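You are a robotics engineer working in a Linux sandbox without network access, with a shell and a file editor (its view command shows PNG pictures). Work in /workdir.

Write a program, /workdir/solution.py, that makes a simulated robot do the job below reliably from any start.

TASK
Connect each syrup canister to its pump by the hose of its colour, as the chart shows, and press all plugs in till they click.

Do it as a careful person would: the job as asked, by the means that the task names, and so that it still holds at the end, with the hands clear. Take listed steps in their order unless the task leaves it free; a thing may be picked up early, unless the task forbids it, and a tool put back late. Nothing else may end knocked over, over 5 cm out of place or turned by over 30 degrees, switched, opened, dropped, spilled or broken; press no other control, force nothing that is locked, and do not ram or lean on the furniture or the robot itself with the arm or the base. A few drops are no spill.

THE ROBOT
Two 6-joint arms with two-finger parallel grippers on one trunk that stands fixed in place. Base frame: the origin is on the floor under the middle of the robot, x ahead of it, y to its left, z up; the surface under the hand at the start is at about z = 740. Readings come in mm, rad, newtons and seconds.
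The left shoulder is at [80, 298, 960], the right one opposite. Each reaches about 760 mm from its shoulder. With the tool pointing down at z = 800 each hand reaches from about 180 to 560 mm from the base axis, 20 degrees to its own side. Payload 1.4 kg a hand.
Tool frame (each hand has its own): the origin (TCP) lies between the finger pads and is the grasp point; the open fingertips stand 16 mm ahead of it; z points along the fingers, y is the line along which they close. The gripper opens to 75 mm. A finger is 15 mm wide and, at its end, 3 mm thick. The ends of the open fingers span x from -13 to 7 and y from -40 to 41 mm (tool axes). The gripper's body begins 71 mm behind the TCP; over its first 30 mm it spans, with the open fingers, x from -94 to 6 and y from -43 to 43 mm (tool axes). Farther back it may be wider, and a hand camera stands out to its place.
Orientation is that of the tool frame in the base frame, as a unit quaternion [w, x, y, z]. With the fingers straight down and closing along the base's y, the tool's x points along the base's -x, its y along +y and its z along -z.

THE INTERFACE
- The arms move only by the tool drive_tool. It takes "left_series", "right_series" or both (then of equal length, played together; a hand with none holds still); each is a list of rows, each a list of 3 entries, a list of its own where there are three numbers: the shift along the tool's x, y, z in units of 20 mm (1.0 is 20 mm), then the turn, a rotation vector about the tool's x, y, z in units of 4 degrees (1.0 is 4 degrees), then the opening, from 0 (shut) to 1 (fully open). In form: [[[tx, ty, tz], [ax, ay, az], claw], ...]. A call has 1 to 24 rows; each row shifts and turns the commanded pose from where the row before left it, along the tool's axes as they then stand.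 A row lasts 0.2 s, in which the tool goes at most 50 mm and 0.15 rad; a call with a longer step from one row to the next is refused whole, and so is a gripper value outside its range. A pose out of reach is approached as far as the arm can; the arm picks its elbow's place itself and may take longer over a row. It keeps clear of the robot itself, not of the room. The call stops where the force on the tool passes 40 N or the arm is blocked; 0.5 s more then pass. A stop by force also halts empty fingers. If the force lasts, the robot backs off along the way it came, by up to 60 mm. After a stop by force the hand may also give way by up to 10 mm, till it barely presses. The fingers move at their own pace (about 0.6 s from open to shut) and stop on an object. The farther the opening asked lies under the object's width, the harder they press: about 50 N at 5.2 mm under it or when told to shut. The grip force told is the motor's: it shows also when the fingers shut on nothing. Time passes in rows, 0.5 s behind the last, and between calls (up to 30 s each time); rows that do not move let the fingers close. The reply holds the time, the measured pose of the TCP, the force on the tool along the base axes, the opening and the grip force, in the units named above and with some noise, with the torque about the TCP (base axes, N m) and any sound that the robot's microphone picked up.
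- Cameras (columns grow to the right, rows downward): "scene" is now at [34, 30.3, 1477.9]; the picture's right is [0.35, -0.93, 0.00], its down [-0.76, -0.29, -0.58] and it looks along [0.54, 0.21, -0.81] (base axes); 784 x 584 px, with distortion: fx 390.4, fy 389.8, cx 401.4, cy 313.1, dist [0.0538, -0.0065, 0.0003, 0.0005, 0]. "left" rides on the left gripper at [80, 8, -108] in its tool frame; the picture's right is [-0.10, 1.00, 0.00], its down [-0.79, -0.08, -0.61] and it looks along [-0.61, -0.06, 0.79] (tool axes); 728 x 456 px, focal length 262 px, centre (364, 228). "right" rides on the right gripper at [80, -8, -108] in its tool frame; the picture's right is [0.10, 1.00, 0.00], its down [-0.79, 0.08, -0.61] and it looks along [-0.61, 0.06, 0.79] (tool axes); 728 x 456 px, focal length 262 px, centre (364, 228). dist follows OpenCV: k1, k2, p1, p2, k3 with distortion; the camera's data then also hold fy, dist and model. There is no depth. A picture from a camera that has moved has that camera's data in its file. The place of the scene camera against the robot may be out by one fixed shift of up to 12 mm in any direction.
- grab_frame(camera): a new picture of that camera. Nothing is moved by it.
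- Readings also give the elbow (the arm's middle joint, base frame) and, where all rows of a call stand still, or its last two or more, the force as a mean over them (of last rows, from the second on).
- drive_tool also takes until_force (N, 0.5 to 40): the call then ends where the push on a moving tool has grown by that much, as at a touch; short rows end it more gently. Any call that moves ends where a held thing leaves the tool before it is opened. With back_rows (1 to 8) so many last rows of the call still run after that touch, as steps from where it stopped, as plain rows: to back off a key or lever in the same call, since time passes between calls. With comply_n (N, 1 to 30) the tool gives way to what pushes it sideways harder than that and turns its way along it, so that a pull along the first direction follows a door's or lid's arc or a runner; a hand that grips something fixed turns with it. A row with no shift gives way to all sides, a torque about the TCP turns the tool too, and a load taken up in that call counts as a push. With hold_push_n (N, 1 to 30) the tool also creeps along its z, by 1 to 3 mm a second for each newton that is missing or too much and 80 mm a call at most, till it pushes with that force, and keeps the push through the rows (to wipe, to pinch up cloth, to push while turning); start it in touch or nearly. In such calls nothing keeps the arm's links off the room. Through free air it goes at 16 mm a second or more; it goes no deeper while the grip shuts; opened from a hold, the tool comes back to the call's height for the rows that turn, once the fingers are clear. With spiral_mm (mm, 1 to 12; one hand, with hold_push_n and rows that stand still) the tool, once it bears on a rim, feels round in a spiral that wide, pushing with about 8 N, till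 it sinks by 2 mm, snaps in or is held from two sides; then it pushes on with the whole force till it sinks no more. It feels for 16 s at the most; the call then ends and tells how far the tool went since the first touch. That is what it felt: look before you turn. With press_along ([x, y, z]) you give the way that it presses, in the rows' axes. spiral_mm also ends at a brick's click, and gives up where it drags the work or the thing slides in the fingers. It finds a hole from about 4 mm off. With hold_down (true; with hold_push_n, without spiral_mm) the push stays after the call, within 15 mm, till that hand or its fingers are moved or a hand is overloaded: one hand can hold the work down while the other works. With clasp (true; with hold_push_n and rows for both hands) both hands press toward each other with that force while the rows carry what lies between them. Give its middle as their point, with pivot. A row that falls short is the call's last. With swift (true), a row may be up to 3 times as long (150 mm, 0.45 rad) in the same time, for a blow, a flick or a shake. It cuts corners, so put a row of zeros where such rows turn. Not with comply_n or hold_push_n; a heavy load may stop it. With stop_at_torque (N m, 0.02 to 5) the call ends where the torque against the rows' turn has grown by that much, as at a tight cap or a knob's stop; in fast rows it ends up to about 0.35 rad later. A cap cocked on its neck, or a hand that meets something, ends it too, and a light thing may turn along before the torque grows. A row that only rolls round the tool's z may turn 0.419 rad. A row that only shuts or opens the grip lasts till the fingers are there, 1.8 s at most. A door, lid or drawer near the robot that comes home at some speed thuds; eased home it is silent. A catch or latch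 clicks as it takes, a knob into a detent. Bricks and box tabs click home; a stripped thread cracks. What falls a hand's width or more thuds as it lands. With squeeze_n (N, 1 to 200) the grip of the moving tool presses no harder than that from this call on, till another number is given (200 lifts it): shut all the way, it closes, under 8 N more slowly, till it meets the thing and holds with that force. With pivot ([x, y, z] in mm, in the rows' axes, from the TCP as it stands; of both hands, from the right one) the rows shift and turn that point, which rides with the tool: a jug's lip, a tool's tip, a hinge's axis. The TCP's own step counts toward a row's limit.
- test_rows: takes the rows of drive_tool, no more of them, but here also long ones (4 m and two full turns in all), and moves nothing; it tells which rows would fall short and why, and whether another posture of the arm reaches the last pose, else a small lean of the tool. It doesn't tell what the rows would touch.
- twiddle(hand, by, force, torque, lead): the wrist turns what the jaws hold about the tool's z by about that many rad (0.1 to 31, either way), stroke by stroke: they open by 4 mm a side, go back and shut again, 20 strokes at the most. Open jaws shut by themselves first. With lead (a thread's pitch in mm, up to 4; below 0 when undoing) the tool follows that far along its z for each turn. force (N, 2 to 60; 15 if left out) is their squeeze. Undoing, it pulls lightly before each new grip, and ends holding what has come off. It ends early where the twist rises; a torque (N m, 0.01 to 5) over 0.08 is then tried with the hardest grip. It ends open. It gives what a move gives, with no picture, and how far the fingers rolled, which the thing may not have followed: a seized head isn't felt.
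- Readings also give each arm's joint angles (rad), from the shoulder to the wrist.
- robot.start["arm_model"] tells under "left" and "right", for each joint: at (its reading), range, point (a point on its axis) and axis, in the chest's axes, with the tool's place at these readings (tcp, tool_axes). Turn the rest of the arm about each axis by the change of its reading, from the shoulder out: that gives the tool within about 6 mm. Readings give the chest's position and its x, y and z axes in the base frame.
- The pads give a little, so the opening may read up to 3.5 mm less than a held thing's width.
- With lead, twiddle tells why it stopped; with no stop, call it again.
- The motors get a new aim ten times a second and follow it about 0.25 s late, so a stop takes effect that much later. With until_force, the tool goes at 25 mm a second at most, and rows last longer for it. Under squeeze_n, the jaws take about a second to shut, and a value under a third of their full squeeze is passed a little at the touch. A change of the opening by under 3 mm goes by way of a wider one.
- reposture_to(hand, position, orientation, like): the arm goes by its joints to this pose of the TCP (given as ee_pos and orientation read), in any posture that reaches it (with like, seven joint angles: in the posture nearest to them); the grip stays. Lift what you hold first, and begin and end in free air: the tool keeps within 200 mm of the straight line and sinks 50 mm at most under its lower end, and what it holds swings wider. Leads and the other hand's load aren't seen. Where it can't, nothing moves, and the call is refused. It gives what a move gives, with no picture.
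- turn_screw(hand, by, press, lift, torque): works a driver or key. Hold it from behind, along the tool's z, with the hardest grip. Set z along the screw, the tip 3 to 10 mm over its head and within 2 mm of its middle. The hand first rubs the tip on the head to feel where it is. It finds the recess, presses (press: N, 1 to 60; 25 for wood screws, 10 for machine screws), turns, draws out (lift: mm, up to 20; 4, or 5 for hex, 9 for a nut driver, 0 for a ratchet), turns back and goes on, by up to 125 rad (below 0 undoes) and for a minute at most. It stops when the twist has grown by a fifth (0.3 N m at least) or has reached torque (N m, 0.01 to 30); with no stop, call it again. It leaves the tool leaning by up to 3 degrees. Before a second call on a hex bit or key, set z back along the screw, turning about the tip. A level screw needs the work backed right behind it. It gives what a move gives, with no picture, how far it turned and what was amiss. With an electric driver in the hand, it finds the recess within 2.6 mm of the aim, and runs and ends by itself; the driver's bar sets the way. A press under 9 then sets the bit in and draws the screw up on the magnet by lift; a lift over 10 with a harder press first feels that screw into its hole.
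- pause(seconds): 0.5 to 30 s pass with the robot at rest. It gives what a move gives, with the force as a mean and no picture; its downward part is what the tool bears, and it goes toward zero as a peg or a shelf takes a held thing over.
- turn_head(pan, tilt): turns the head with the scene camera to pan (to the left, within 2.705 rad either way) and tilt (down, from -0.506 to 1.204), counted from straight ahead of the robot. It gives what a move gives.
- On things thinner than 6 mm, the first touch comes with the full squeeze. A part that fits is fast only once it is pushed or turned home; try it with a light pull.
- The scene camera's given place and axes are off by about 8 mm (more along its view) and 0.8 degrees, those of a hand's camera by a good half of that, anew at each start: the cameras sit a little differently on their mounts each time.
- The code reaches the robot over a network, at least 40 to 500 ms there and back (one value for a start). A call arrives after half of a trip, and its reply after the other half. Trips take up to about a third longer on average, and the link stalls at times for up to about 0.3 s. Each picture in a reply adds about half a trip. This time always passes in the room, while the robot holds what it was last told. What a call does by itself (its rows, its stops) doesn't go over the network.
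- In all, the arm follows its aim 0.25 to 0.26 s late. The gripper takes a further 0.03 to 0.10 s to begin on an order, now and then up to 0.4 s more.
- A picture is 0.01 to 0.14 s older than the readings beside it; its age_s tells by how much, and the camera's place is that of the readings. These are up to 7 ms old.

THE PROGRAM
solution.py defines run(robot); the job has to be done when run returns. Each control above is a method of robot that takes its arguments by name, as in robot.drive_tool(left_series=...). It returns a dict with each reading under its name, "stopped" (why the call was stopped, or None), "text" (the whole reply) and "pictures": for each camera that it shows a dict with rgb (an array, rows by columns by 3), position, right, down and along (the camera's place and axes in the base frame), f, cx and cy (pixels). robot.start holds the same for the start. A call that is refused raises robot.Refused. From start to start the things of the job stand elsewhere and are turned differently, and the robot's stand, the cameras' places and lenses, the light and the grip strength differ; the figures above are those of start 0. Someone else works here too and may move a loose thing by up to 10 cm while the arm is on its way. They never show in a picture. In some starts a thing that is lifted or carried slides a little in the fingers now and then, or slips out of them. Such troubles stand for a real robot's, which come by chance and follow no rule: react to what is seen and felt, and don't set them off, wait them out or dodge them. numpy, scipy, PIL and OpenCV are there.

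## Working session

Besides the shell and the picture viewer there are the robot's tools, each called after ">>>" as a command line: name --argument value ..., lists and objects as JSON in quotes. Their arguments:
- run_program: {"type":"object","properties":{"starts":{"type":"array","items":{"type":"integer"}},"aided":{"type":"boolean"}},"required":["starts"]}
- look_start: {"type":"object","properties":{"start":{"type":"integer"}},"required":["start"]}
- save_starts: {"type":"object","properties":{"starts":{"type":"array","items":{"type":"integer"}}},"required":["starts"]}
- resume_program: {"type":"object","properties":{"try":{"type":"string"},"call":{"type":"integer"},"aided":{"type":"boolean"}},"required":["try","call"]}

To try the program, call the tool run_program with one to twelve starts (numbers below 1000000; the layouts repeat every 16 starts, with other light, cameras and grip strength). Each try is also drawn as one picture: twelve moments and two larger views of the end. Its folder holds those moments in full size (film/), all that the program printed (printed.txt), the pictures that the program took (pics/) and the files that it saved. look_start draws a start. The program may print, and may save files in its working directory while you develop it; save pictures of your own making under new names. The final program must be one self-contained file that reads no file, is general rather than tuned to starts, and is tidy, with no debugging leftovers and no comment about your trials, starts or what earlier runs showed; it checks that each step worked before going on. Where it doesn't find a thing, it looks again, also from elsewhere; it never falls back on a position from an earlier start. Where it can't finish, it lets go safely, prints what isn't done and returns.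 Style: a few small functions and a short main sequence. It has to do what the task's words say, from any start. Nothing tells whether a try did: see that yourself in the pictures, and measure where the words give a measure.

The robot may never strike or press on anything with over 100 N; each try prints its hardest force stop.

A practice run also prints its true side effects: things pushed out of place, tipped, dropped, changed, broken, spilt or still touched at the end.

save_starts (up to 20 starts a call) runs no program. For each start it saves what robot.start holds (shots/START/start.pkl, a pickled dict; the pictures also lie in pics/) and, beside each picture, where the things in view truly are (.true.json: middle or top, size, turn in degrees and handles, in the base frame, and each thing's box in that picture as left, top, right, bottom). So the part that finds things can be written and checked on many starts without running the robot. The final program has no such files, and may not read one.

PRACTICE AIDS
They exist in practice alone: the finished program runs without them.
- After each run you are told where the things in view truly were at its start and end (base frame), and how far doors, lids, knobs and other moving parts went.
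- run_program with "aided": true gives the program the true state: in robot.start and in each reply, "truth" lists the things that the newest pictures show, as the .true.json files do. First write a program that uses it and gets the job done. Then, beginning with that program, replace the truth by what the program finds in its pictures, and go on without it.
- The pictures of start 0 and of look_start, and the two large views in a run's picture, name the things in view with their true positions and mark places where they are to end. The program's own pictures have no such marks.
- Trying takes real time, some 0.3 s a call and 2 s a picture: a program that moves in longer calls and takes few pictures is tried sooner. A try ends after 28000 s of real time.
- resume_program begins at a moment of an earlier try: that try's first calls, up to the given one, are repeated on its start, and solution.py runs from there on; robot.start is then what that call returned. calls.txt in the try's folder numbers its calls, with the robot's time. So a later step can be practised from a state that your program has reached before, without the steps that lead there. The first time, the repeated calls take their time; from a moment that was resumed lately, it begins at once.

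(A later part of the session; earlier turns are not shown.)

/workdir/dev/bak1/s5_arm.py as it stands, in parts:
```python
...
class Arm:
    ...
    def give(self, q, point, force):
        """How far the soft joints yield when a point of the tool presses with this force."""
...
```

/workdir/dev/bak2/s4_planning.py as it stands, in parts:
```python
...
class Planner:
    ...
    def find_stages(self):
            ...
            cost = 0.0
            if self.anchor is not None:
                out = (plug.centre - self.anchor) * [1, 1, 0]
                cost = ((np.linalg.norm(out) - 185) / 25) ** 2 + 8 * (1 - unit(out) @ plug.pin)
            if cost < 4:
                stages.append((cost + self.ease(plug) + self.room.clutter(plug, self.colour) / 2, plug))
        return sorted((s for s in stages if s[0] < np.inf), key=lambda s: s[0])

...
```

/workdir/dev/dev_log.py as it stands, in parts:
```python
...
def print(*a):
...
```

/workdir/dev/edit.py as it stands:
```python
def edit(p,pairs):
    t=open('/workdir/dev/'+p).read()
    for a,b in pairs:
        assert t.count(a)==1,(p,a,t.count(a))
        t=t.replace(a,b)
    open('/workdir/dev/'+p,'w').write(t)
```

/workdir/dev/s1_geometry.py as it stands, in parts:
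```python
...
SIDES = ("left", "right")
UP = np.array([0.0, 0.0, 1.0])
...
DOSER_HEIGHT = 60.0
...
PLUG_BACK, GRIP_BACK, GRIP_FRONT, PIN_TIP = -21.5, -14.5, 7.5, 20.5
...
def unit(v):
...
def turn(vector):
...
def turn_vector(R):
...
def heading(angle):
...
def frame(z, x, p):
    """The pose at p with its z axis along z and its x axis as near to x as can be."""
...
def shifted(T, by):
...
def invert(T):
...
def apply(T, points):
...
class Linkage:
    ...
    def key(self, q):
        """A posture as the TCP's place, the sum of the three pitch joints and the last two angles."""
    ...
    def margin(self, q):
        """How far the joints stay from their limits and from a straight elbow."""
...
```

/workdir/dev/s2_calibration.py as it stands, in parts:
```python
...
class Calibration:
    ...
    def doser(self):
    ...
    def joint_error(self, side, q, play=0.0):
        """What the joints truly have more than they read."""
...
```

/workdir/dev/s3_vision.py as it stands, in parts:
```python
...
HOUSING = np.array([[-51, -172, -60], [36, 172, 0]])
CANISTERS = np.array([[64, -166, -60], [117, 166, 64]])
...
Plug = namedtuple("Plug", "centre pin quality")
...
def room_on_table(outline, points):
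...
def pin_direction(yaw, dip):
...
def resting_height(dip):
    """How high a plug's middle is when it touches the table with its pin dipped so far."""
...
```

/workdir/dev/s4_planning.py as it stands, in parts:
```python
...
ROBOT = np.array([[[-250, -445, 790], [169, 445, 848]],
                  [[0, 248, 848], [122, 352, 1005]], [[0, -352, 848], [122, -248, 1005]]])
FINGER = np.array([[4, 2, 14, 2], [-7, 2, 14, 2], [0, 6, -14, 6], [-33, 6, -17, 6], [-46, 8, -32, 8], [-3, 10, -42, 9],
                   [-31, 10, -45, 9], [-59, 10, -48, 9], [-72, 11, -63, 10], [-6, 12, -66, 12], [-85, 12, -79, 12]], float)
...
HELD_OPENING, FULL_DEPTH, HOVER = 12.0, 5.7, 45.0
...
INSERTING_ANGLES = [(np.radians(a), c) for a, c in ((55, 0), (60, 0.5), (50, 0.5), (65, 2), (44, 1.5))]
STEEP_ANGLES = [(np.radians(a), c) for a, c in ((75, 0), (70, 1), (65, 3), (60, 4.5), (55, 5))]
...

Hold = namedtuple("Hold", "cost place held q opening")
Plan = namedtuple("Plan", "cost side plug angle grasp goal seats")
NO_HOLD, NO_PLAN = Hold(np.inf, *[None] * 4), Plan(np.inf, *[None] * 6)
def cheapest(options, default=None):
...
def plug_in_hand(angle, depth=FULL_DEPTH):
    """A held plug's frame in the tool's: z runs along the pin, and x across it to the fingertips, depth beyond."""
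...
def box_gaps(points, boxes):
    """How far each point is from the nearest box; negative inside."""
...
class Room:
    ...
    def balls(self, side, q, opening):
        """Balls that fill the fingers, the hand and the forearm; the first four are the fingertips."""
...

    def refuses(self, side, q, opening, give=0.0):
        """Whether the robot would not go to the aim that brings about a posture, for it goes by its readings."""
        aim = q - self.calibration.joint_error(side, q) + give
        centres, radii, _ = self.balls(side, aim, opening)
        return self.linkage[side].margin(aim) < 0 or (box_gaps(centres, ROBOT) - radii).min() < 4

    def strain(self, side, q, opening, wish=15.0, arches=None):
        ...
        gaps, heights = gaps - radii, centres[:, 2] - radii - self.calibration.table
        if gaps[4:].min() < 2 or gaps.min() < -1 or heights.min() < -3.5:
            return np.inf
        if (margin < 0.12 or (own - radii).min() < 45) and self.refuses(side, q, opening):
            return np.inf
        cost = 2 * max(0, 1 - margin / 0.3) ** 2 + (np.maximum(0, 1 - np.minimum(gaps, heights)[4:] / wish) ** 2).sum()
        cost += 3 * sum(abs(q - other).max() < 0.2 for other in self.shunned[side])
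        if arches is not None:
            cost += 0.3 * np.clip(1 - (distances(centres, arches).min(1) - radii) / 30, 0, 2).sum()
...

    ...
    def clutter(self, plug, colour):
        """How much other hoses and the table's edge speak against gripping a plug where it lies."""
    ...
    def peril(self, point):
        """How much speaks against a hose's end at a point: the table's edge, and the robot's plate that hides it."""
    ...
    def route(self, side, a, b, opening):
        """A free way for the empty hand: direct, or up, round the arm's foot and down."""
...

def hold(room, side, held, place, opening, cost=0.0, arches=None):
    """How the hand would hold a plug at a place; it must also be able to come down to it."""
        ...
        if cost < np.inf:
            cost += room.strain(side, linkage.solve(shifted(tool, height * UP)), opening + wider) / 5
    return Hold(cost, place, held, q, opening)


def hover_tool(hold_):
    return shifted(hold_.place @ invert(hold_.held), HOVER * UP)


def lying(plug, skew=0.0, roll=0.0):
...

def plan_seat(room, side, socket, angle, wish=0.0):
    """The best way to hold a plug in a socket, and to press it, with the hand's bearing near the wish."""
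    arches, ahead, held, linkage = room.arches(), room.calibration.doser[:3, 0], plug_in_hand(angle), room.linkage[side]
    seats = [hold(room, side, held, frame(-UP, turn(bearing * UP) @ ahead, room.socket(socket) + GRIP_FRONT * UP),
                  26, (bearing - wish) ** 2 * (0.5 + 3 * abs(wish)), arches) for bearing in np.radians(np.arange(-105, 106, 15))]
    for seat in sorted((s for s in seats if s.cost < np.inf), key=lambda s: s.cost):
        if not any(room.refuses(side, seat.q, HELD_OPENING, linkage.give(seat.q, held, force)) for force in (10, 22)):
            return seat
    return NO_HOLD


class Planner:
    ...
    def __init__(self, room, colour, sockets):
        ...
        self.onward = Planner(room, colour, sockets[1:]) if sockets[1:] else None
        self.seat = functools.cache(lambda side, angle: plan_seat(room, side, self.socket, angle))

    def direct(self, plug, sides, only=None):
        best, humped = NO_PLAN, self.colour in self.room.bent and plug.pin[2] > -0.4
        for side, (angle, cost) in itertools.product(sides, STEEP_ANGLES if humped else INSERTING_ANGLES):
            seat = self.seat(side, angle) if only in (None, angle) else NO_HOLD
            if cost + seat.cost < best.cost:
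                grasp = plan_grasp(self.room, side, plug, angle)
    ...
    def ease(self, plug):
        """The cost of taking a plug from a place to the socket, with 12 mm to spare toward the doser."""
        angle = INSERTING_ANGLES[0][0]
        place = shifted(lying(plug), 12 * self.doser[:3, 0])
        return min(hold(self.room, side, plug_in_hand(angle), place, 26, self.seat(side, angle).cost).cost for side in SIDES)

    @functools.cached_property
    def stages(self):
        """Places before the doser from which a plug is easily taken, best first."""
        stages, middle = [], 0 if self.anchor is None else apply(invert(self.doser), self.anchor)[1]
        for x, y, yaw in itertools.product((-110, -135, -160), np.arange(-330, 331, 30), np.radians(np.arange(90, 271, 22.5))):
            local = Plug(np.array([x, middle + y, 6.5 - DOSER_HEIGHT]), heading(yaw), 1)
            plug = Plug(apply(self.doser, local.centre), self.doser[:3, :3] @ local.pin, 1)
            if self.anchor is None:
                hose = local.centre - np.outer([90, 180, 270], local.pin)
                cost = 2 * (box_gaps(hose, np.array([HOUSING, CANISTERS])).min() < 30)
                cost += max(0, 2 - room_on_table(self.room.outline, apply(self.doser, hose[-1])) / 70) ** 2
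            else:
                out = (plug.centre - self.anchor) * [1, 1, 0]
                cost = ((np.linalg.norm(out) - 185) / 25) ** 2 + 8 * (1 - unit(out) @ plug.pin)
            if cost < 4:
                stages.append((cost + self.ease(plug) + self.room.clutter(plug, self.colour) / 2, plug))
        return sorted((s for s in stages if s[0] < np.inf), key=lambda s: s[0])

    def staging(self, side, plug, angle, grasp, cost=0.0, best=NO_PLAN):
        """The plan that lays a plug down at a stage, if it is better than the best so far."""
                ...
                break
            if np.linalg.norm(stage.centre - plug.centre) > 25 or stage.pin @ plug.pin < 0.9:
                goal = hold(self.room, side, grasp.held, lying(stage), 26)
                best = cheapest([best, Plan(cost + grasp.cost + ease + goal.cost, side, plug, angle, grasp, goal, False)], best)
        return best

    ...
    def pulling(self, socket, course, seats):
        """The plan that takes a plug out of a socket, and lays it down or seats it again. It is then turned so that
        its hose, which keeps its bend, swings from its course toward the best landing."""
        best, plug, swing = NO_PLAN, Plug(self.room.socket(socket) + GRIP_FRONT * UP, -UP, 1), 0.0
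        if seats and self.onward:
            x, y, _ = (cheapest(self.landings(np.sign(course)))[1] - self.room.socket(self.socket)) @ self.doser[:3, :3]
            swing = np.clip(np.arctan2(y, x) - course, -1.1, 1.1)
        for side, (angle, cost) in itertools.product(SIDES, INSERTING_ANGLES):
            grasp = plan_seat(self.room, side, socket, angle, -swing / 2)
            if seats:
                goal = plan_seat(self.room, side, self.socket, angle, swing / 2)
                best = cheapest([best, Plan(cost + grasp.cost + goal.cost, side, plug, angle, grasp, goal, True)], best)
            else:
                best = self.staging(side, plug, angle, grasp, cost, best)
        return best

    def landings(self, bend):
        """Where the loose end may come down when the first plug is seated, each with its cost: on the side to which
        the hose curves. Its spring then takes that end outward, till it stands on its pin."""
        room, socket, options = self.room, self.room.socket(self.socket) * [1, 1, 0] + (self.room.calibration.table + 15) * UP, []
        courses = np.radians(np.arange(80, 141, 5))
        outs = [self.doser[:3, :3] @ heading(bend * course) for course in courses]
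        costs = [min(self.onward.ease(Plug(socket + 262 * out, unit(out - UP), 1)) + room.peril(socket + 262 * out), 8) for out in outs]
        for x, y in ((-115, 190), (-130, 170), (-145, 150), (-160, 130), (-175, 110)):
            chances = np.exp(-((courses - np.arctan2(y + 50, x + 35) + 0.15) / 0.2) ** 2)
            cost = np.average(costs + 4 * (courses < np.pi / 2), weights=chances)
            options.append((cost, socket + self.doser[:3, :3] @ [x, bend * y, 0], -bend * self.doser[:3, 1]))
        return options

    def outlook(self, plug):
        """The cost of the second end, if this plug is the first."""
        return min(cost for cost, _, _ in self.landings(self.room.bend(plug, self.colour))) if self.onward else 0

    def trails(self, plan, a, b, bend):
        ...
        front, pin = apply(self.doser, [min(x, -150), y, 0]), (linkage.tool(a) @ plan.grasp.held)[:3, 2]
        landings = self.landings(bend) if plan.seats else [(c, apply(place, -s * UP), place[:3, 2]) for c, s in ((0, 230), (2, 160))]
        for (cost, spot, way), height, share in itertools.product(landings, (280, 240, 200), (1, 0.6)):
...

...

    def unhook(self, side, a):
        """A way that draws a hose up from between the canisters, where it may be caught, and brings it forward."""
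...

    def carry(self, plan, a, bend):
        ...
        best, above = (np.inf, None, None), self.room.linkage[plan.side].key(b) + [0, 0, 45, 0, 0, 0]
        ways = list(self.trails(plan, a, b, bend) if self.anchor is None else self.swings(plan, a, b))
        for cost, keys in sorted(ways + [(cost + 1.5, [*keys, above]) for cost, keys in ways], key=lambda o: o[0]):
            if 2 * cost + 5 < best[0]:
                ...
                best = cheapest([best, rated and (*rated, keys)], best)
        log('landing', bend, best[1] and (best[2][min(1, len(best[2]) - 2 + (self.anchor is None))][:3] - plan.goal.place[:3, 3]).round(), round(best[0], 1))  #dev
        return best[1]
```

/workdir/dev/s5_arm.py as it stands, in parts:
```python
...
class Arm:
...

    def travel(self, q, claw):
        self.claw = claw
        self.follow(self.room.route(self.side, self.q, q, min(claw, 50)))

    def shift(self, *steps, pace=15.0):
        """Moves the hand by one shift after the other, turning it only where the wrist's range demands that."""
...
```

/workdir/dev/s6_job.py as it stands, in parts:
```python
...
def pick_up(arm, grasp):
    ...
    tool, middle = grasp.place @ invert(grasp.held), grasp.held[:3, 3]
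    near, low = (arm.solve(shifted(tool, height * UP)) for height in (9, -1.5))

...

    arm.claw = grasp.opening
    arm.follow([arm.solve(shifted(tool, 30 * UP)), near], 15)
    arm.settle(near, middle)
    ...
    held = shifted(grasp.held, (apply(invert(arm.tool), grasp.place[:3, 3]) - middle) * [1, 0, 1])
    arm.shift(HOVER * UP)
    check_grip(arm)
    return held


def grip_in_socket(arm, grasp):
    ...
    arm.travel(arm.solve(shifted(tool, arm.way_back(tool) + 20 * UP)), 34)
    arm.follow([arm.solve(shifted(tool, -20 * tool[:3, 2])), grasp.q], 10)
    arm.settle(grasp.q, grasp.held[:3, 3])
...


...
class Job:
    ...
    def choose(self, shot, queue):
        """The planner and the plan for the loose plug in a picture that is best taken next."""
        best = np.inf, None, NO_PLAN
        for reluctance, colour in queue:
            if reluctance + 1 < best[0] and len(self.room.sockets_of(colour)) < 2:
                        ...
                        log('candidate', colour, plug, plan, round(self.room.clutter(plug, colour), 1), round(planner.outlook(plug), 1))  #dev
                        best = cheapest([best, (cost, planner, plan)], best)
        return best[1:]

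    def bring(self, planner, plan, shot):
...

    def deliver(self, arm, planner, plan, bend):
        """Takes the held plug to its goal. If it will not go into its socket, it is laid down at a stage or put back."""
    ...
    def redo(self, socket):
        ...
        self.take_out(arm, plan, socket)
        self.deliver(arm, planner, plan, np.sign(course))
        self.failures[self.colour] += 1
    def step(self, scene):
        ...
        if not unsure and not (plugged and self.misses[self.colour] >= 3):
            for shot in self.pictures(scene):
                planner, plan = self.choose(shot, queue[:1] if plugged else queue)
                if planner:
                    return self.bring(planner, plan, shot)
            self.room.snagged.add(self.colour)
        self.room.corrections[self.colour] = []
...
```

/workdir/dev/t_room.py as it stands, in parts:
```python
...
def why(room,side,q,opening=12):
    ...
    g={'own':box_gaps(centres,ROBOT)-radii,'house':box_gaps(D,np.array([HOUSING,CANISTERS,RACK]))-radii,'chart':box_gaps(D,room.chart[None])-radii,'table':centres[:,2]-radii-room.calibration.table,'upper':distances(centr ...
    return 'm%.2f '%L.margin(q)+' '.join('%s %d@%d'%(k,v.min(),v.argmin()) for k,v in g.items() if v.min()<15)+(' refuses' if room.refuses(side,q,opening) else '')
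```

View /tmp/m.png

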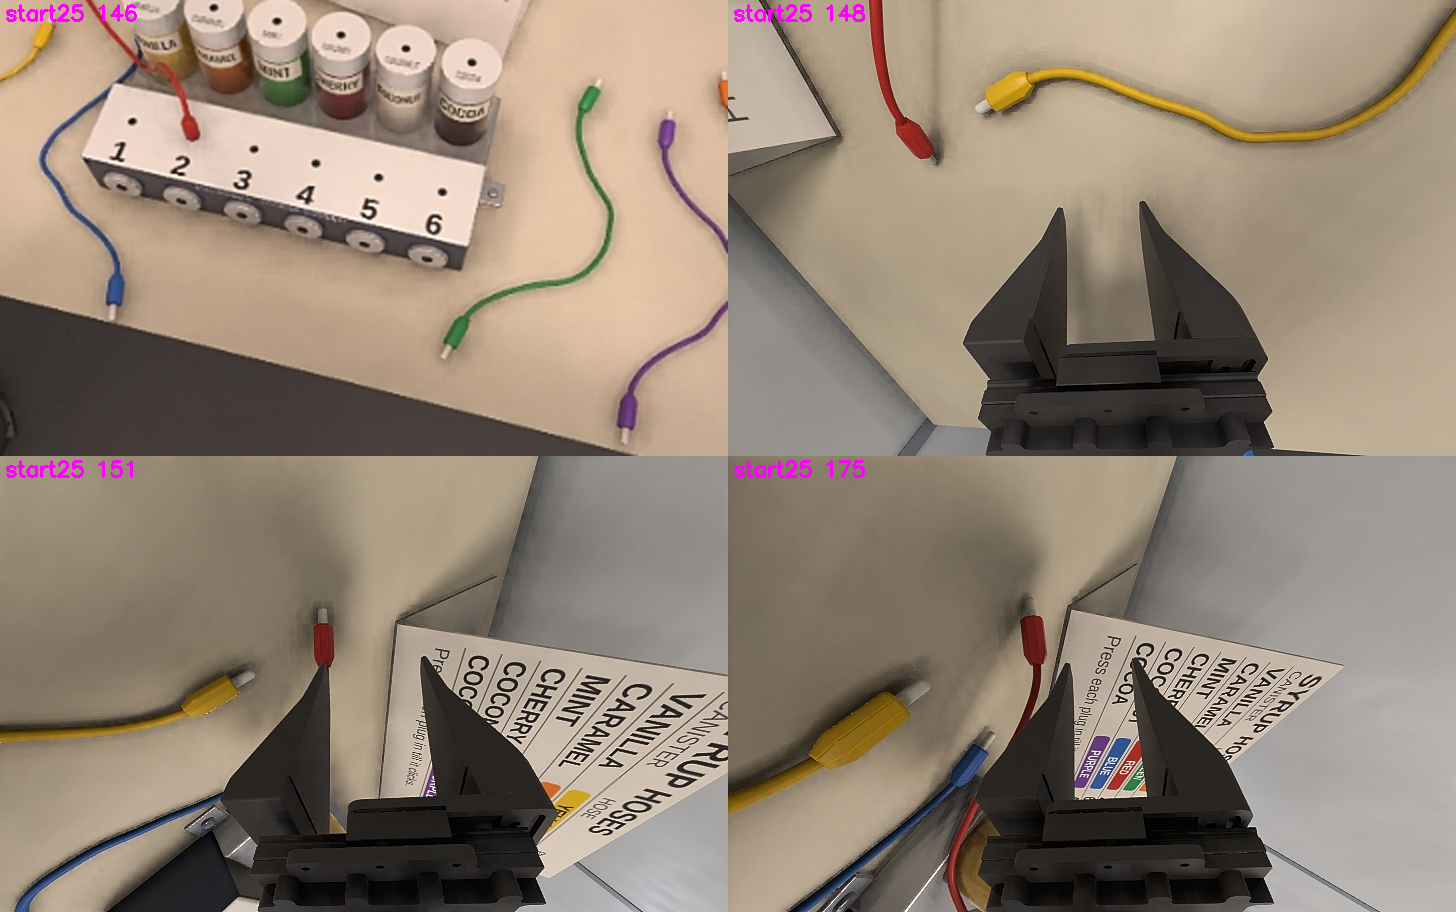

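```bash
cd /workdir/dev; cat > /tmp/e1.py <<'E'
from edit import edit
edit('s4_planning.py',[
('''Hold = namedtuple(''','''# The directions, from the doser's x axis, in which a hose may run from its first socket to its loose end.
COURSES = np.radians(np.arange(-175, 181, 5))

Hold = namedtuple('''),
('''    def refuses(self, side, q, opening, give=0.0):
        """Whether the robot would not go to the aim that brings about a posture, for it goes by its readings."""
        aim = q - self.calibration.joint_error(side, q) + give
        centres, radii, _ = self.balls(side, aim, opening)
        return self.linkage[side].margin(aim) < 0 or (box_gaps(centres, ROBOT) - radii).min() < 4
''','''    def leeway(self, side, q, opening, give=0.0):
        """How far the aim that brings about a posture is from one that the robot refuses, for it goes by its readings."""
        aim = q - self.calibration.joint_error(side, q) + give
        centres, radii, _ = self.balls(side, aim, opening)
        gaps = box_gaps(centres, ROBOT) - radii + np.where(np.arange(len(radii)) < 2 * len(FINGER), -3, 3)
        return gaps.min() if self.linkage[side].margin(aim) > 0 else -np.inf
'''),
('''        if gaps[4:].min() < 2 or gaps.min() < -1 or heights.min() < -3.5:
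            return np.inf
        if (margin < 0.12 or (own - radii).min() < 45) and self.refuses(side, q, opening):
            return np.inf
        cost = 2 * max(0, 1 - margin / 0.3) ** 2 + (np.maximum(0, 1 - np.minimum(gaps, heights)[4:] / wish) ** 2).sum()
        cost += 3 * sum(abs(q - other).max() < 0.2 for other in self.shunned[side])
''','''        leeway = self.leeway(side, q, opening) if margin < 0.12 or (own - radii).min() < 45 else np.inf
        if gaps[4:].min() < 2 or gaps.min() < -1 or heights.min() < -3.5 or leeway < 2:
            return np.inf
        cost = 2 * max(0, 1 - margin / 0.3) ** 2 + (np.maximum(0, 1 - np.minimum(gaps, heights)[4:] / wish) ** 2).sum()
        cost += 5 * max(0, 1 - leeway / 13) + 3 * sum(abs(q - other).max() < 0.2 for other in self.shunned[side])
'''),
('''def hold(room, side, held, place, opening, cost=0.0, arches=None):''','''def upward(tool):
    """The steepest way up that keeps a plug midway between the fingers."""
    return unit(UP - tool[:3, 1] * tool[2, 1])


def hold(room, side, held, place, opening, cost=0.0, arches=None):'''),
('''linkage.solve(shifted(tool, height * UP)), opening + wider) / 5''','''linkage.solve(shifted(tool, height * upward(tool))), opening + wider) / 5'''),
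('''    return shifted(hold_.place @ invert(hold_.held), HOVER * UP)
''','''    return shifted(hold_.place @ invert(hold_.held), HOVER * upward(hold_.place))
'''),
('''def plan_seat(room, side, socket, angle, wish=0.0):
    """The best way to hold a plug in a socket, and to press it, with the hand's bearing near the wish."""
    arches, ahead, held, linkage = room.arches(), room.calibration.doser[:3, 0], plug_in_hand(angle), room.linkage[side]
    seats = [hold(room, side, held, frame(-UP, turn(bearing * UP) @ ahead, room.socket(socket) + GRIP_FRONT * UP),
                  26, (bearing - wish) ** 2 * (0.5 + 3 * abs(wish)), arches) for bearing in np.radians(np.arange(-105, 106, 15))]
    for seat in sorted((s for s in seats if s.cost < np.inf), key=lambda s: s.cost):
        if not any(room.refuses(side, seat.q, HELD_OPENING, linkage.give(seat.q, held, force)) for force in (10, 22)):
            return seat
    return NO_HOLD
''','''def plan_seats(room, side, socket, angle):
    """For each bearing of the hand that allows it, how to hold a plug in a socket and to press it."""
    arches, ahead, held, seats = room.arches(), room.calibration.doser[:3, 0], plug_in_hand(angle), {}
    for bearing in np.radians(np.arange(-100, 101, 10)):
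        place = frame(-UP, turn(bearing * UP) @ ahead, room.socket(socket) + GRIP_FRONT * UP)
        seat = hold(room, side, held, place, 26, bearing ** 2 / 2, arches)
        if seat.cost < np.inf and all(room.leeway(side, seat.q, HELD_OPENING, room.linkage[side].give(seat.q, held, force)) > 6
                                      for force in (10, 22)):
            seats[bearing] = seat
    return seats
'''),
('''        self.seat = functools.cache(lambda side, angle: plan_seat(room, side, self.socket, angle))

    def direct(self, plug, sides, only=None):
        best, humped = NO_PLAN, self.colour in self.room.bent and plug.pin[2] > -0.4
        for side, (angle, cost) in itertools.product(sides, STEEP_ANGLES if humped else INSERTING_ANGLES):
            seat = self.seat(side, angle) if only in (None, angle) else NO_HOLD
''','''        self.seats = functools.cache(lambda side, angle: plan_seats(room, side, self.socket, angle))

    def seat(self, side, angle, bend=0):
        """The best seat. A hand that is turned against a hose's bend would fling its loose end toward the canisters."""
        return cheapest((seat._replace(cost=seat.cost + 3 * max(0, -bend * bearing - 0.15) ** 2)
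                         for bearing, seat in self.seats(side, angle).items()), NO_HOLD)

    def direct(self, plug, sides, only=None):
        best, humped = NO_PLAN, self.colour in self.room.bent and plug.pin[2] > -0.4
        bend = self.room.bend(plug, self.colour) if self.onward else 0
        for side, (angle, cost) in itertools.product(sides, STEEP_ANGLES if humped else INSERTING_ANGLES):
            seat = self.seat(side, angle, bend) if only in (None, angle) else NO_HOLD
'''),
('''        angle = INSERTING_ANGLES[0][0]
        place = shifted(lying(plug), 12 * self.doser[:3, 0])
        return min(hold(self.room, side, plug_in_hand(angle), place, 26, self.seat(side, angle).cost).cost for side in SIDES)

    @functools.cached_property
    def stages(self):
        """Places before the doser from which a plug is easily taken, best first."""
        stages, middle = [], 0 if self.anchor is None else apply(invert(self.doser), self.anchor)[1]
        for x, y, yaw in itertools.product((-110, -135, -160), np.arange(-330, 331, 30), np.radians(np.arange(90, 271, 22.5))):
            local = Plug(np.array([x, middle + y, 6.5 - DOSER_HEIGHT]), heading(yaw), 1)
            plug = Plug(apply(self.doser, local.centre), self.doser[:3, :3] @ local.pin, 1)
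            if self.anchor is None:
                hose = local.centre - np.outer([90, 180, 270], local.pin)
                cost = 2 * (box_gaps(hose, np.array([HOUSING, CANISTERS])).min() < 30)
                cost += max(0, 2 - room_on_table(self.room.outline, apply(self.doser, hose[-1])) / 70) ** 2
            else:
                out = (plug.centre - self.anchor) * [1, 1, 0]
                cost = ((np.linalg.norm(out) - 185) / 25) ** 2 + 8 * (1 - unit(out) @ plug.pin)
            if cost < 4:
                stages.append((cost + self.ease(plug) + self.room.clutter(plug, self.colour) / 2, plug))
        return sorted((s for s in stages if s[0] < np.inf), key=lambda s: s[0])
''','''        best, place = np.inf, shifted(lying(plug), 12 * self.doser[:3, 0])
        for (angle, cost), side in itertools.product(INSERTING_ANGLES[::3], SIDES):
            cost += self.seat(side, angle).cost
            if cost < best:
                best = min(best, hold(self.room, side, plug_in_hand(angle), place, 26, cost).cost)
        return best

    def sprung(self, course, distance=262, dip=0.8):
        """The loose plug of a hose that is in its first socket: the hose's spring takes it out till it stands on its pin."""
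        root = self.room.socket(self.socket) if self.anchor is None else self.anchor
        yaw, height = turn_vector(self.doser[:3, :3])[2] + course, self.room.calibration.table + resting_height(dip)
        return Plug(root * [1, 1, 0] + distance * heading(yaw) + height * UP, pin_direction(yaw, dip), 1)

    @functools.cached_property
    def second_ends(self):
        """For each course, the cost of taking the second plug from there."""
        costs = np.where(abs(COURSES) < np.pi / 2, 8.0, 12.0)
        for k in np.nonzero(abs(abs(COURSES) - 2) < 0.45)[0]:
            plug = self.sprung(COURSES[k])
            costs[k] = min(min((self.onward or self).ease(plug), 7) + self.room.peril(plug.centre), 12)
        return costs

    def prospect(self, course, spread):
        """The cost of the second plug if its hose comes to take about this course."""
        return np.average(self.second_ends, weights=np.exp((np.cos(COURSES - course) - 1) * 2 / spread ** 2))

    def free_stages(self):
        """Places before the doser that leave room for the hose behind the plug."""
        for x, y, yaw in itertools.product((-110, -135, -160), np.arange(-330, 331, 30), np.radians(np.arange(90, 271, 22.5))):
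            centre = np.array([x, y, 6.5 - DOSER_HEIGHT])
            hose = centre - np.outer([90, 180, 270], heading(yaw))
            cost = 2 * (box_gaps(hose, np.array([HOUSING, CANISTERS])).min() < 30)
            cost += max(0, 2 - room_on_table(self.room.outline, apply(self.doser, hose[-1])) / 70) ** 2
            if cost < 4:
                plug = Plug(apply(self.doser, centre), self.doser[:3, :3] @ heading(yaw), 1)
                yield cost + self.ease(plug), plug

    def tethered_stages(self):
        """Places round the anchor at which the hose's spring leaves the plug be."""
        for course, (dip, cost) in itertools.product(COURSES[self.second_ends < 7], ((0.8, 0), (0.4, 0.5), (0, 1))):
            yield cost + self.prospect(course, 0.12), self.sprung(course, 240, dip)

    @functools.cached_property
    def stages(self):
        """Places from which a plug is easily taken, best first."""
        stages = self.free_stages() if self.anchor is None else self.tethered_stages()
        return sorted(((cost + self.room.clutter(plug, self.colour) / 2, plug) for cost, plug in stages if cost < np.inf), key=lambda s: s[0])
'''),
('''            if np.linalg.norm(stage.centre - plug.centre) > 25 or stage.pin @ plug.pin < 0.9:
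                goal = hold(self.room, side, grasp.held, lying(stage), 26)
''','''            distance = np.linalg.norm(stage.centre - plug.centre)
            if distance > 20 or stage.pin @ plug.pin < 0.9:
                goal = hold(self.room, side, grasp.held, lying(stage), 26, 0 if self.anchor is None else distance / 150)
'''),
('''its hose, which keeps its bend, swings from its course toward the best landing."""
        best, plug, swing = NO_PLAN, Plug(self.room.socket(socket) + GRIP_FRONT * UP, -UP, 1), 0.0
        if seats and self.onward:
            x, y, _ = (cheapest(self.landings(np.sign(course)))[1] - self.room.socket(self.socket)) @ self.doser[:3, :3]
            swing = np.clip(np.arctan2(y, x) - course, -1.1, 1.1)
        for side, (angle, cost) in itertools.product(SIDES, INSERTING_ANGLES):
            grasp = plan_seat(self.room, side, socket, angle, -swing / 2)
            if seats:
                goal = plan_seat(self.room, side, self.socket, angle, swing / 2)
                best = cheapest([best, Plan(cost + grasp.cost + goal.cost, side, plug, angle, grasp, goal, True)], best)
            else:
                best = self.staging(side, plug, angle, grasp, cost, best)
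        return best

    def landings(self, bend):
        """Where the loose end may come down when the first plug is seated, each with its cost: on the side to which
        the hose curves. Its spring then takes that end outward, till it stands on its pin."""
        room, socket, options = self.room, self.room.socket(self.socket) * [1, 1, 0] + (self.room.calibration.table + 15) * UP, []
        courses = np.radians(np.arange(80, 141, 5))
        outs = [self.doser[:3, :3] @ heading(bend * course) for course in courses]
        costs = [min(self.onward.ease(Plug(socket + 262 * out, unit(out - UP), 1)) + room.peril(socket + 262 * out), 8) for out in outs]
        for x, y in ((-115, 190), (-130, 170), (-145, 150), (-160, 130), (-175, 110)):
            chances = np.exp(-((courses - np.arctan2(y + 50, x + 35) + 0.15) / 0.2) ** 2)
            cost = np.average(costs + 4 * (courses < np.pi / 2), weights=chances)
            options.append((cost, socket + self.doser[:3, :3] @ [x, bend * y, 0], -bend * self.doser[:3, 1]))
        return options

    def outlook(self, plug):
        """The cost of the second end, if this plug is the first."""
        return min(cost for cost, _, _ in self.landings(self.room.bend(plug, self.colour))) if self.onward else 0
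''','''its hose, which keeps its bend, swings from its course to a better one."""
        best, plug = NO_PLAN, Plug(self.room.socket(socket) + GRIP_FRONT * UP, -UP, 1)
        for side, (angle, cost) in itertools.product(SIDES, INSERTING_ANGLES):
            grasps = plan_seats(self.room, side, socket, angle)
            if not seats:
                best = self.staging(side, plug, angle, cheapest(grasps.values(), NO_HOLD), cost, best)
                continue
            for (before, grasp), (after, goal) in itertools.product(grasps.items(), self.seats(side, angle).items()):
                more = abs(after - before) + (self.prospect(course + after - before, 0.2) if self.onward else 0)
                best = cheapest([best, Plan(cost + grasp.cost + goal.cost + more, side, plug, angle, grasp, goal, True)], best)
        return best

    def landings(self, bend, bearing=0.0):
        """Where the loose end may be laid down before the first plug is seated, each with its cost: on the side to which
        the hose curves. The end then strays, the more so the farther the hand's bearing turns the hose toward it."""
        for x, y in ((-100, 210), (-115, 190), (-130, 170), (-145, 150), (-160, 130), (-175, 110)):
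            course = np.arctan2(y + 50, x + 35) - 0.15 + 0.3 * max(0, bend * bearing)
            yield self.prospect(bend * course, 0.2), self.room.socket(self.socket) + self.doser[:3, :3] @ [x, bend * y, -45], -bend * self.doser[:3, 1]

    def outlook(self, plug):
        """The cost of the second end, if this plug is the first."""
        return cheapest(self.landings(self.room.bend(plug, self.colour)))[0] if self.onward else 0
'''),
('''        landings = self.landings(bend) if plan.seats else [''','''        bearing = np.arctan2(*(place[:3, 0] @ self.doser[:3, :3])[1::-1])
        landings = self.landings(bend, bearing) if plan.seats else ['''),
('''    def unhook(self, side, a):''','''    def hoists(self, plan, a, b):
        """Ways that lift a plug from its socket till its hose hangs free, and turn it there."""
        ends = np.array([self.room.linkage[plan.side].key(q) for q in (a, b)])
        for height in (200, 160, 120, 80):
            yield (200 - height) / 20, ends + [0, 0, height, 0, 0, 0]

    def unhook(self, side, a):'''),
('''        ways = list(self.trails(plan, a, b, bend) if self.anchor is None else self.swings(plan, a, b))
''','''        if self.anchor is not None:
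            ways = list(self.swings(plan, a, b))
        else:
            ways = list(self.hoists(plan, a, b) if plan.seats and not bend else self.trails(plan, a, b, bend))
'''),
('''        return best[1]
''','''        return best[1] if best[1] or plan.seats else self.room.route(plan.side, a, b, HELD_OPENING)
''') if False else ('''round(best[0], 1))  #dev
        return best[1]''','''round(best[0], 1))  #dev
        return best[1] if best[1] or plan.seats else self.room.route(plan.side, a, b, HELD_OPENING)'''),
])
edit('s5_arm.py',[
('''    def travel(self, q, claw):
        self.claw = claw
''','''    def travel(self, q, claw):
        """Goes to a posture. The fingers narrow first, for the robot keeps clear of itself by the opening that it has."""
        self.grip(min(claw, self.claw))
        self.claw = claw
'''),
])
edit('s6_job.py',[
('''shifted(tool, height * UP)) for height in (9, -1.5))''','''shifted(tool, height * upward(tool))) for height in (9, -1.5))'''),
('''    arm.claw = grasp.opening
    arm.follow([arm.solve(shifted(tool, 30 * UP)), near], 15)''','''    arm.grip(grasp.opening)
    arm.follow([arm.solve(shifted(tool, 30 * upward(tool))), near], 15)'''),
('''    arm.shift(HOVER * UP)
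''','''    arm.shift(HOVER * upward(tool))
'''),
('''arm.follow([arm.solve(shifted(tool, -20 * tool[:3, 2])), grasp.q], 10)''','''arm.follow([arm.solve(shifted(tool, arm.way_back(tool) / 4)), grasp.q], 10)'''),
('''self.deliver(arm, planner, plan, np.sign(course))''','''self.deliver(arm, planner, plan)'''),
('''    def deliver(self, arm, planner, plan, bend):''','''    def deliver(self, arm, planner, plan, bend=0):'''),
('''        """The planner and the plan for the loose plug in a picture that is best taken next."""
        best = np.inf, None, NO_PLAN
''','''        """The loose plug in a picture that is best taken next, as its cost, its planner, its plan and the picture."""
        best = np.inf, None, NO_PLAN, shot
'''),
('''best = cheapest([best, (cost, planner, plan)], best)
        return best[1:]
''','''best = cheapest([best, (cost, planner, plan, shot)], best)
        return best

    def find_plug(self, scene, queue):
        """The planner, the plan and the picture for the next plug; an awkward one is taken only if no better one shows."""
        best = None
        for shot in self.pictures(scene):
            best = cheapest([best, self.choose(shot, queue)])
            if best and best[2].cost < 12:
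                break
        return best and best[1:]
'''),
('''            for shot in self.pictures(scene):
                planner, plan = self.choose(shot, queue[:1] if plugged else queue)
                if planner:
                    return self.bring(planner, plan, shot)
''','''            found = self.find_plug(scene, queue[:1] if plugged else queue)
            if found:
                return self.bring(*found)
'''),
])
E
cp /tmp/e1.py e1.py; python3 e1.py; rm e1.py; grep -n "refuses\|plan_seat\b" *.py | cut -c1-120; cat t_plan.py
```

```text
s4_planning.py:118:        """How far the aim that brings about a posture is from one that the robot refuses, for it goe
t_room.py:14:    return 'm%.2f '%L.margin(q)+' '.join('%s %d@%d'%(k,v.min(),v.argmin()) for k,v in g.items() if v.min()<
t_seat.py:11:                ok=h.cost<np.inf and not any(room.refuses(side,h.q,12,room.linkage[side].give(h.q,held,f)) 
t_steep.py:10:            c=min(plan_seat(room,side,s,np.radians(ang)).cost for side in SIDES)
from t_vis import *
from s4_planning import *
JOB=[('green',4,8),('red',1,9),('orange',0,7),('blue',5,10),('yellow',2,6),('purple',3,11)]
def world(st):
    start=pickle.load(open(f'../shots/{st}/start.pkl','rb')); c=Calibration(start); sc=Shot('scene',start['pictures']['scene'])
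    c.begin(find_doser(sc)); c.learn(sc); room=Room(c); room.map_out(sc); room.sort_colours(sc)
    for col in HUES:
        v,u=np.nonzero(sc.colours[col]>.5); room.hoses[col]=sc.on_plane(np.c_[u,v],c.table+3)
    return c,sc,room
```

```bash
cd /workdir/dev; sed -i "s/(' refuses' if room.refuses(side,q,opening) else '')/' lee %.0f'%room.leeway(side,q,opening)/" t_room.py; cat > t_n.py <<'E'
from t_room import *
W=dict(yellow=(2, 6), orange=(0, 7), green=(4, 8), red=(1, 9), blue=(5, 10), purple=(3, 11))
def P(x,y,z,yaw,dip): return Plug(np.array([x,y,z],float),pin_direction(*np.radians([yaw,dip])),1)
room,s=room_at('025_start21',220,{3:'purple',11:'purple',4:'green',8:'green',0:'orange'})
t=time.time(); pl=Planner(room,'orange',[7]); print(dict(zip(np.degrees(COURSES).round().astype(int).tolist(),pl.second_ends.round(1).tolist())),time.time()-t)
print(fmt(pl.best(P(265,-20,757,-118,54))),time.time()-t)
del room.seated[0]
for c in (-103,-144,-160,178,150,-9):
    pl=Planner(room,'orange',[0,7]); p=pl.pulling(0,np.radians(c),True); a=room.linkage[p.side].solve(hover_tool(p.grasp)); w=pl.carry(p,a,0)
    print(c,fmt(p),np.degrees(np.arctan2(*p.grasp.place[1::-1,0])).round(),w and max(room.linkage[p.side].tool(q)[2,3] for q in w).round(),round(time.time()-t))
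for run,pic in (('025_start21',49),('025_start25',47)):
    room,s=room_at(run,pic)
    for col in W:
        pl=Planner(room,col,list(W[col])); t=time.time()
        for plug in loose_plugs(room,s,col): print(col,fmt(plug),room.bend(plug,col),fmt(pl.best(plug)),round(pl.outlook(plug),1),round(time.time()-t))
E
python3 t_n.py
```

```text
{-175: 12.0, -170: 12.0, -165: 12.0, -160: 12.0, -155: 12.0, -150: 12.0, -145: 12.0, -140: 12.0, -135: 12.0, -130: 12.0, -125: 9.6, -120: 7.2, -115: 0.1, -110: 7.0, -105: 7.0, -100: 7.0, -95: 7.0, -90: 7.0, -85: 8.0, -80: 8.0, -75: 8.0, -70: 8.0, -65: 8.0, -60: 8.0, -55: 8.0, -50: 8.0, -45: 8.0, -40: 8.0, -35: 8.0, -30: 8.0, -25: 8.0, -20: 8.0, -15: 8.0, -10: 8.0, -5: 8.0, 0: 8.0, 5: 8.0, 10: 8.0, 15: 8.0, 20: 8.0, 25: 8.0, 30: 8.0, 35: 8.0, 40: 8.0, 45: 8.0, 50: 8.0, 55: 8.0, 60: 8.0, 65: 8.0, 70: 8.0, 75: 8.0, 80: 8.0, 85: 8.0, 90: 7.0, 95: 2.4, 100: 1.4, 105: 0.7, 110: 0.2, 115: 0.0, 120: 0.0, 125: 8.9, 130: 11.6, 135: 12.0, 140: 12.0, 145: 12.0, 150: 12.0, 155: 12.0, 160: 12.0, 165: 12.0, 170: 12.0, 175: 12.0, 180: 12.0} 0.24405598640441895
Plan(direct right a65 cost 4.6 g 2.6 open 26 roll 8 s 0.0 goal [436. 150.] dir -1) 1.5207207202911377
-103 Plan(direct left a50 cost 6.2 g 0.8 open 26 roll 0 s 1.2 goal [346. 207.] dir -91) 59.0 1063.0 3
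-144 Plan(direct left a55 cost 4.1 g 0.4 open 26 roll 0 s 0.5 goal [346. 207.] dir -61) 49.0 1063.0 4
-160 Plan(direct left a55 cost 3.4 g 0.1 open 26 roll 0 s 0.5 goal [346. 207.] dir -61) 29.0 1063.0 6
178 Plan(direct left a50 cost 3.3 g 0.1 open 26 roll 0 s 0.4 goal [346. 207.] dir -41) 29.0 1063.0 7
150 Plan(direct left a55 cost 3.5 g 0.5 open 26 roll 0 s 1.2 goal [346. 207.] dir -91) -51.0 1063.0 8
-9 Plan(direct left a55 cost 4.4 g 0.7 open 26 roll 0 s 0.4 goal [346. 207.] dir 49) -71.0 1063.0 10
yellow Plug([451.7 383.8 745.9] yaw -2 dip -1 q 0.86) -1 Plan(STAGE left a-60 cost 6.4 g 0.0 open 22 roll 0 s 0.0 goal [237. 249.] dir -91) 0.6 4
yellow Plug([182.5 385.9 745.6] yaw -173 dip -0 q 0.62) 1 Plan(direct left a55 cost 1.0 g 0.9 open 22 roll 0 s 0.1 goal [345.  95.] dir 19) 0.6 4
yellow Plug([294.8 464.8 745.9] yaw 32 dip -1 q 0.46) 1 Plan(STAGE left a-90 cost 5.9 g 0.0 open 22 roll 0 s 0.0 goal [237. 279.] dir -91) 0.6 4
orange Plug([ 245.9 -317.2  745.7] yaw -178 dip 1 q 0.87) -1 Plan(direct right a60 cost 0.7 g 0.1 open 22 roll 0 s 0.2 goal [346. 207.] dir 19) 5.8 1
orange Plug([ 524.8 -308.4  746. ] yaw 4 dip -1 q 0.86) 1 Plan(STAGE right a-90 cost 6.5 g 0.0 open 22 roll 0 s 0.0 goal [ 231. -201.] dir 89) 1.1 4
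green Plug([ 564.7 -146.7  745.9] yaw 15 dip -1 q 0.87) 1 Plan(STAGE right a-75 cost 6.5 g 0.0 open 22 roll 0 s 0.0 goal [ 231. -201.] dir 89) 5.8 4
green Plug([ 291.6 -212.4  745.7] yaw -167 dip 1 q 0.67) -1 Plan(direct right a55 cost 0.6 g 0.5 open 22 roll -0 s 0.1 goal [343. -17.] dir -31) 0.6 4
red Plug([526.  441.4 745.8] yaw -5 dip -1 q 0.91) -1 Plan(STAGE left a-75 cost 6.9 g 1.1 open 22 roll -13 s 0.1 goal [237. 249.] dir -113) 5.8 5
red Plug([245.5 463.4 745.7] yaw 174 dip 1 q 0.89) 1 Plan(direct left a55 cost 0.6 g 0.5 open 22 roll 0 s 0.1 goal [345. 151.] dir 29) 0.4 5
blue Plug([472.1 346.8 745.7] yaw 3 dip -1 q 0.88) -1 Plan(STAGE left a-60 cost 7.3 g 0.9 open 22 roll -0 s 0.0 goal [237. 249.] dir -91) 0.6 5
blue Plug([191.7 324.6 745.7] yaw -175 dip 1 q 0.85) 1 Plan(direct left a55 cost 0.5 g 0.4 open 22 roll 0 s 0.1 goal [342. -73.] dir 19) 5.8 5
purple Plug([ 508.8 -232.   745.9] yaw -17 dip -1 q 0.85) 1 Plan(STAGE right a-90 cost 6.0 g 0.0 open 22 roll 0 s 0.0 goal [ 231. -141.] dir 89) 0.6 4
purple Plug([ 239.7 -150.   745.7] yaw 162 dip 1 q 0.84) -1 Plan(direct right a55 cost 0.6 g 0.4 open 22 roll -0 s 0.2 goal [344.  39.] dir -31) 0.6 4
yellow Plug([446.9 453.  745.1] yaw -2 dip -1 q 0.88) -1 Plan(direct left a55 cost 5.5 g 5.0 open 34 roll 0 s 0.5 goal [346. 197.] dir -50) 2.9 1
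yellow Plug([179.8 454.4 744.7] yaw -170 dip 0 q 0.49) 1 Plan(direct left a55 cost 0.7 g 0.5 open 22 roll 0 s 0.1 goal [346. 197.] dir 30) 1.0 2
orange Plug([ 546.1 -212.   745.1] yaw 17 dip -2 q 0.87) 1 Plan(STAGE right a-75 cost 6.0 g 0.0 open 22 roll 0 s 0.1 goal [235. -71.] dir 112) 5.3 4
orange Plug([ 275.6 -282.8  744.8] yaw -165 dip 1 q 0.85) -1 Plan(direct right a60 cost 1.1 g 0.1 open 22 roll -0 s 0.6 goal [346. 309.] dir 30) 5.9 4
green Plug([508.4 -86.2 745.1] yaw -15 dip -1 q 0.86) 1 Plan(direct left a60 cost 5.9 g 5.2 open 34 roll 0 s 0.1 goal [346.  85.] dir 30) 5.8 3
green Plug([240.   -8.5 744.8] yaw 162 dip 1 q 0.85) -1 Plan(direct right a60 cost 2.3 g 1.8 open 26 roll -13 s 0.1 goal [346.  85.] dir -20) 0.6 3
red Plug([226.3 557.6 744.9] yaw -175 dip 1 q 0.88) 1 Plan(direct left a55 cost 0.6 g 0.3 open 22 roll 0 s 0.2 goal [346. 253.] dir 40) 2.4 1
red Plug([504.4 589.9 745. ] yaw 6 dip -1 q 0.87) -1 Plan(direct left a60 cost 5.3 g 4.4 open 34 roll 0 s 0.4 goal [346. 253.] dir -50) 5.9 1
blue Plug([204.5 285.3 744.9] yaw -164 dip 1 q 0.86) 1 None 5.8 4
purple Plug([ 488.5 -161.9  745.1] yaw 1 dip -1 q 0.86) 1 Plan(direct left a60 cost 3.9 g 3.2 open 26 roll -13 s 0.1 goal [346. 141.] dir 30) 0.6 1
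purple Plug([ 208.1 -158.8  744.9] yaw 179 dip 1 q 0.86) -1 Plan(direct right a55 cost 0.5 g 0.3 open 22 roll 0 s 0.2 goal [346. 141.] dir -20) 0.6 1
```

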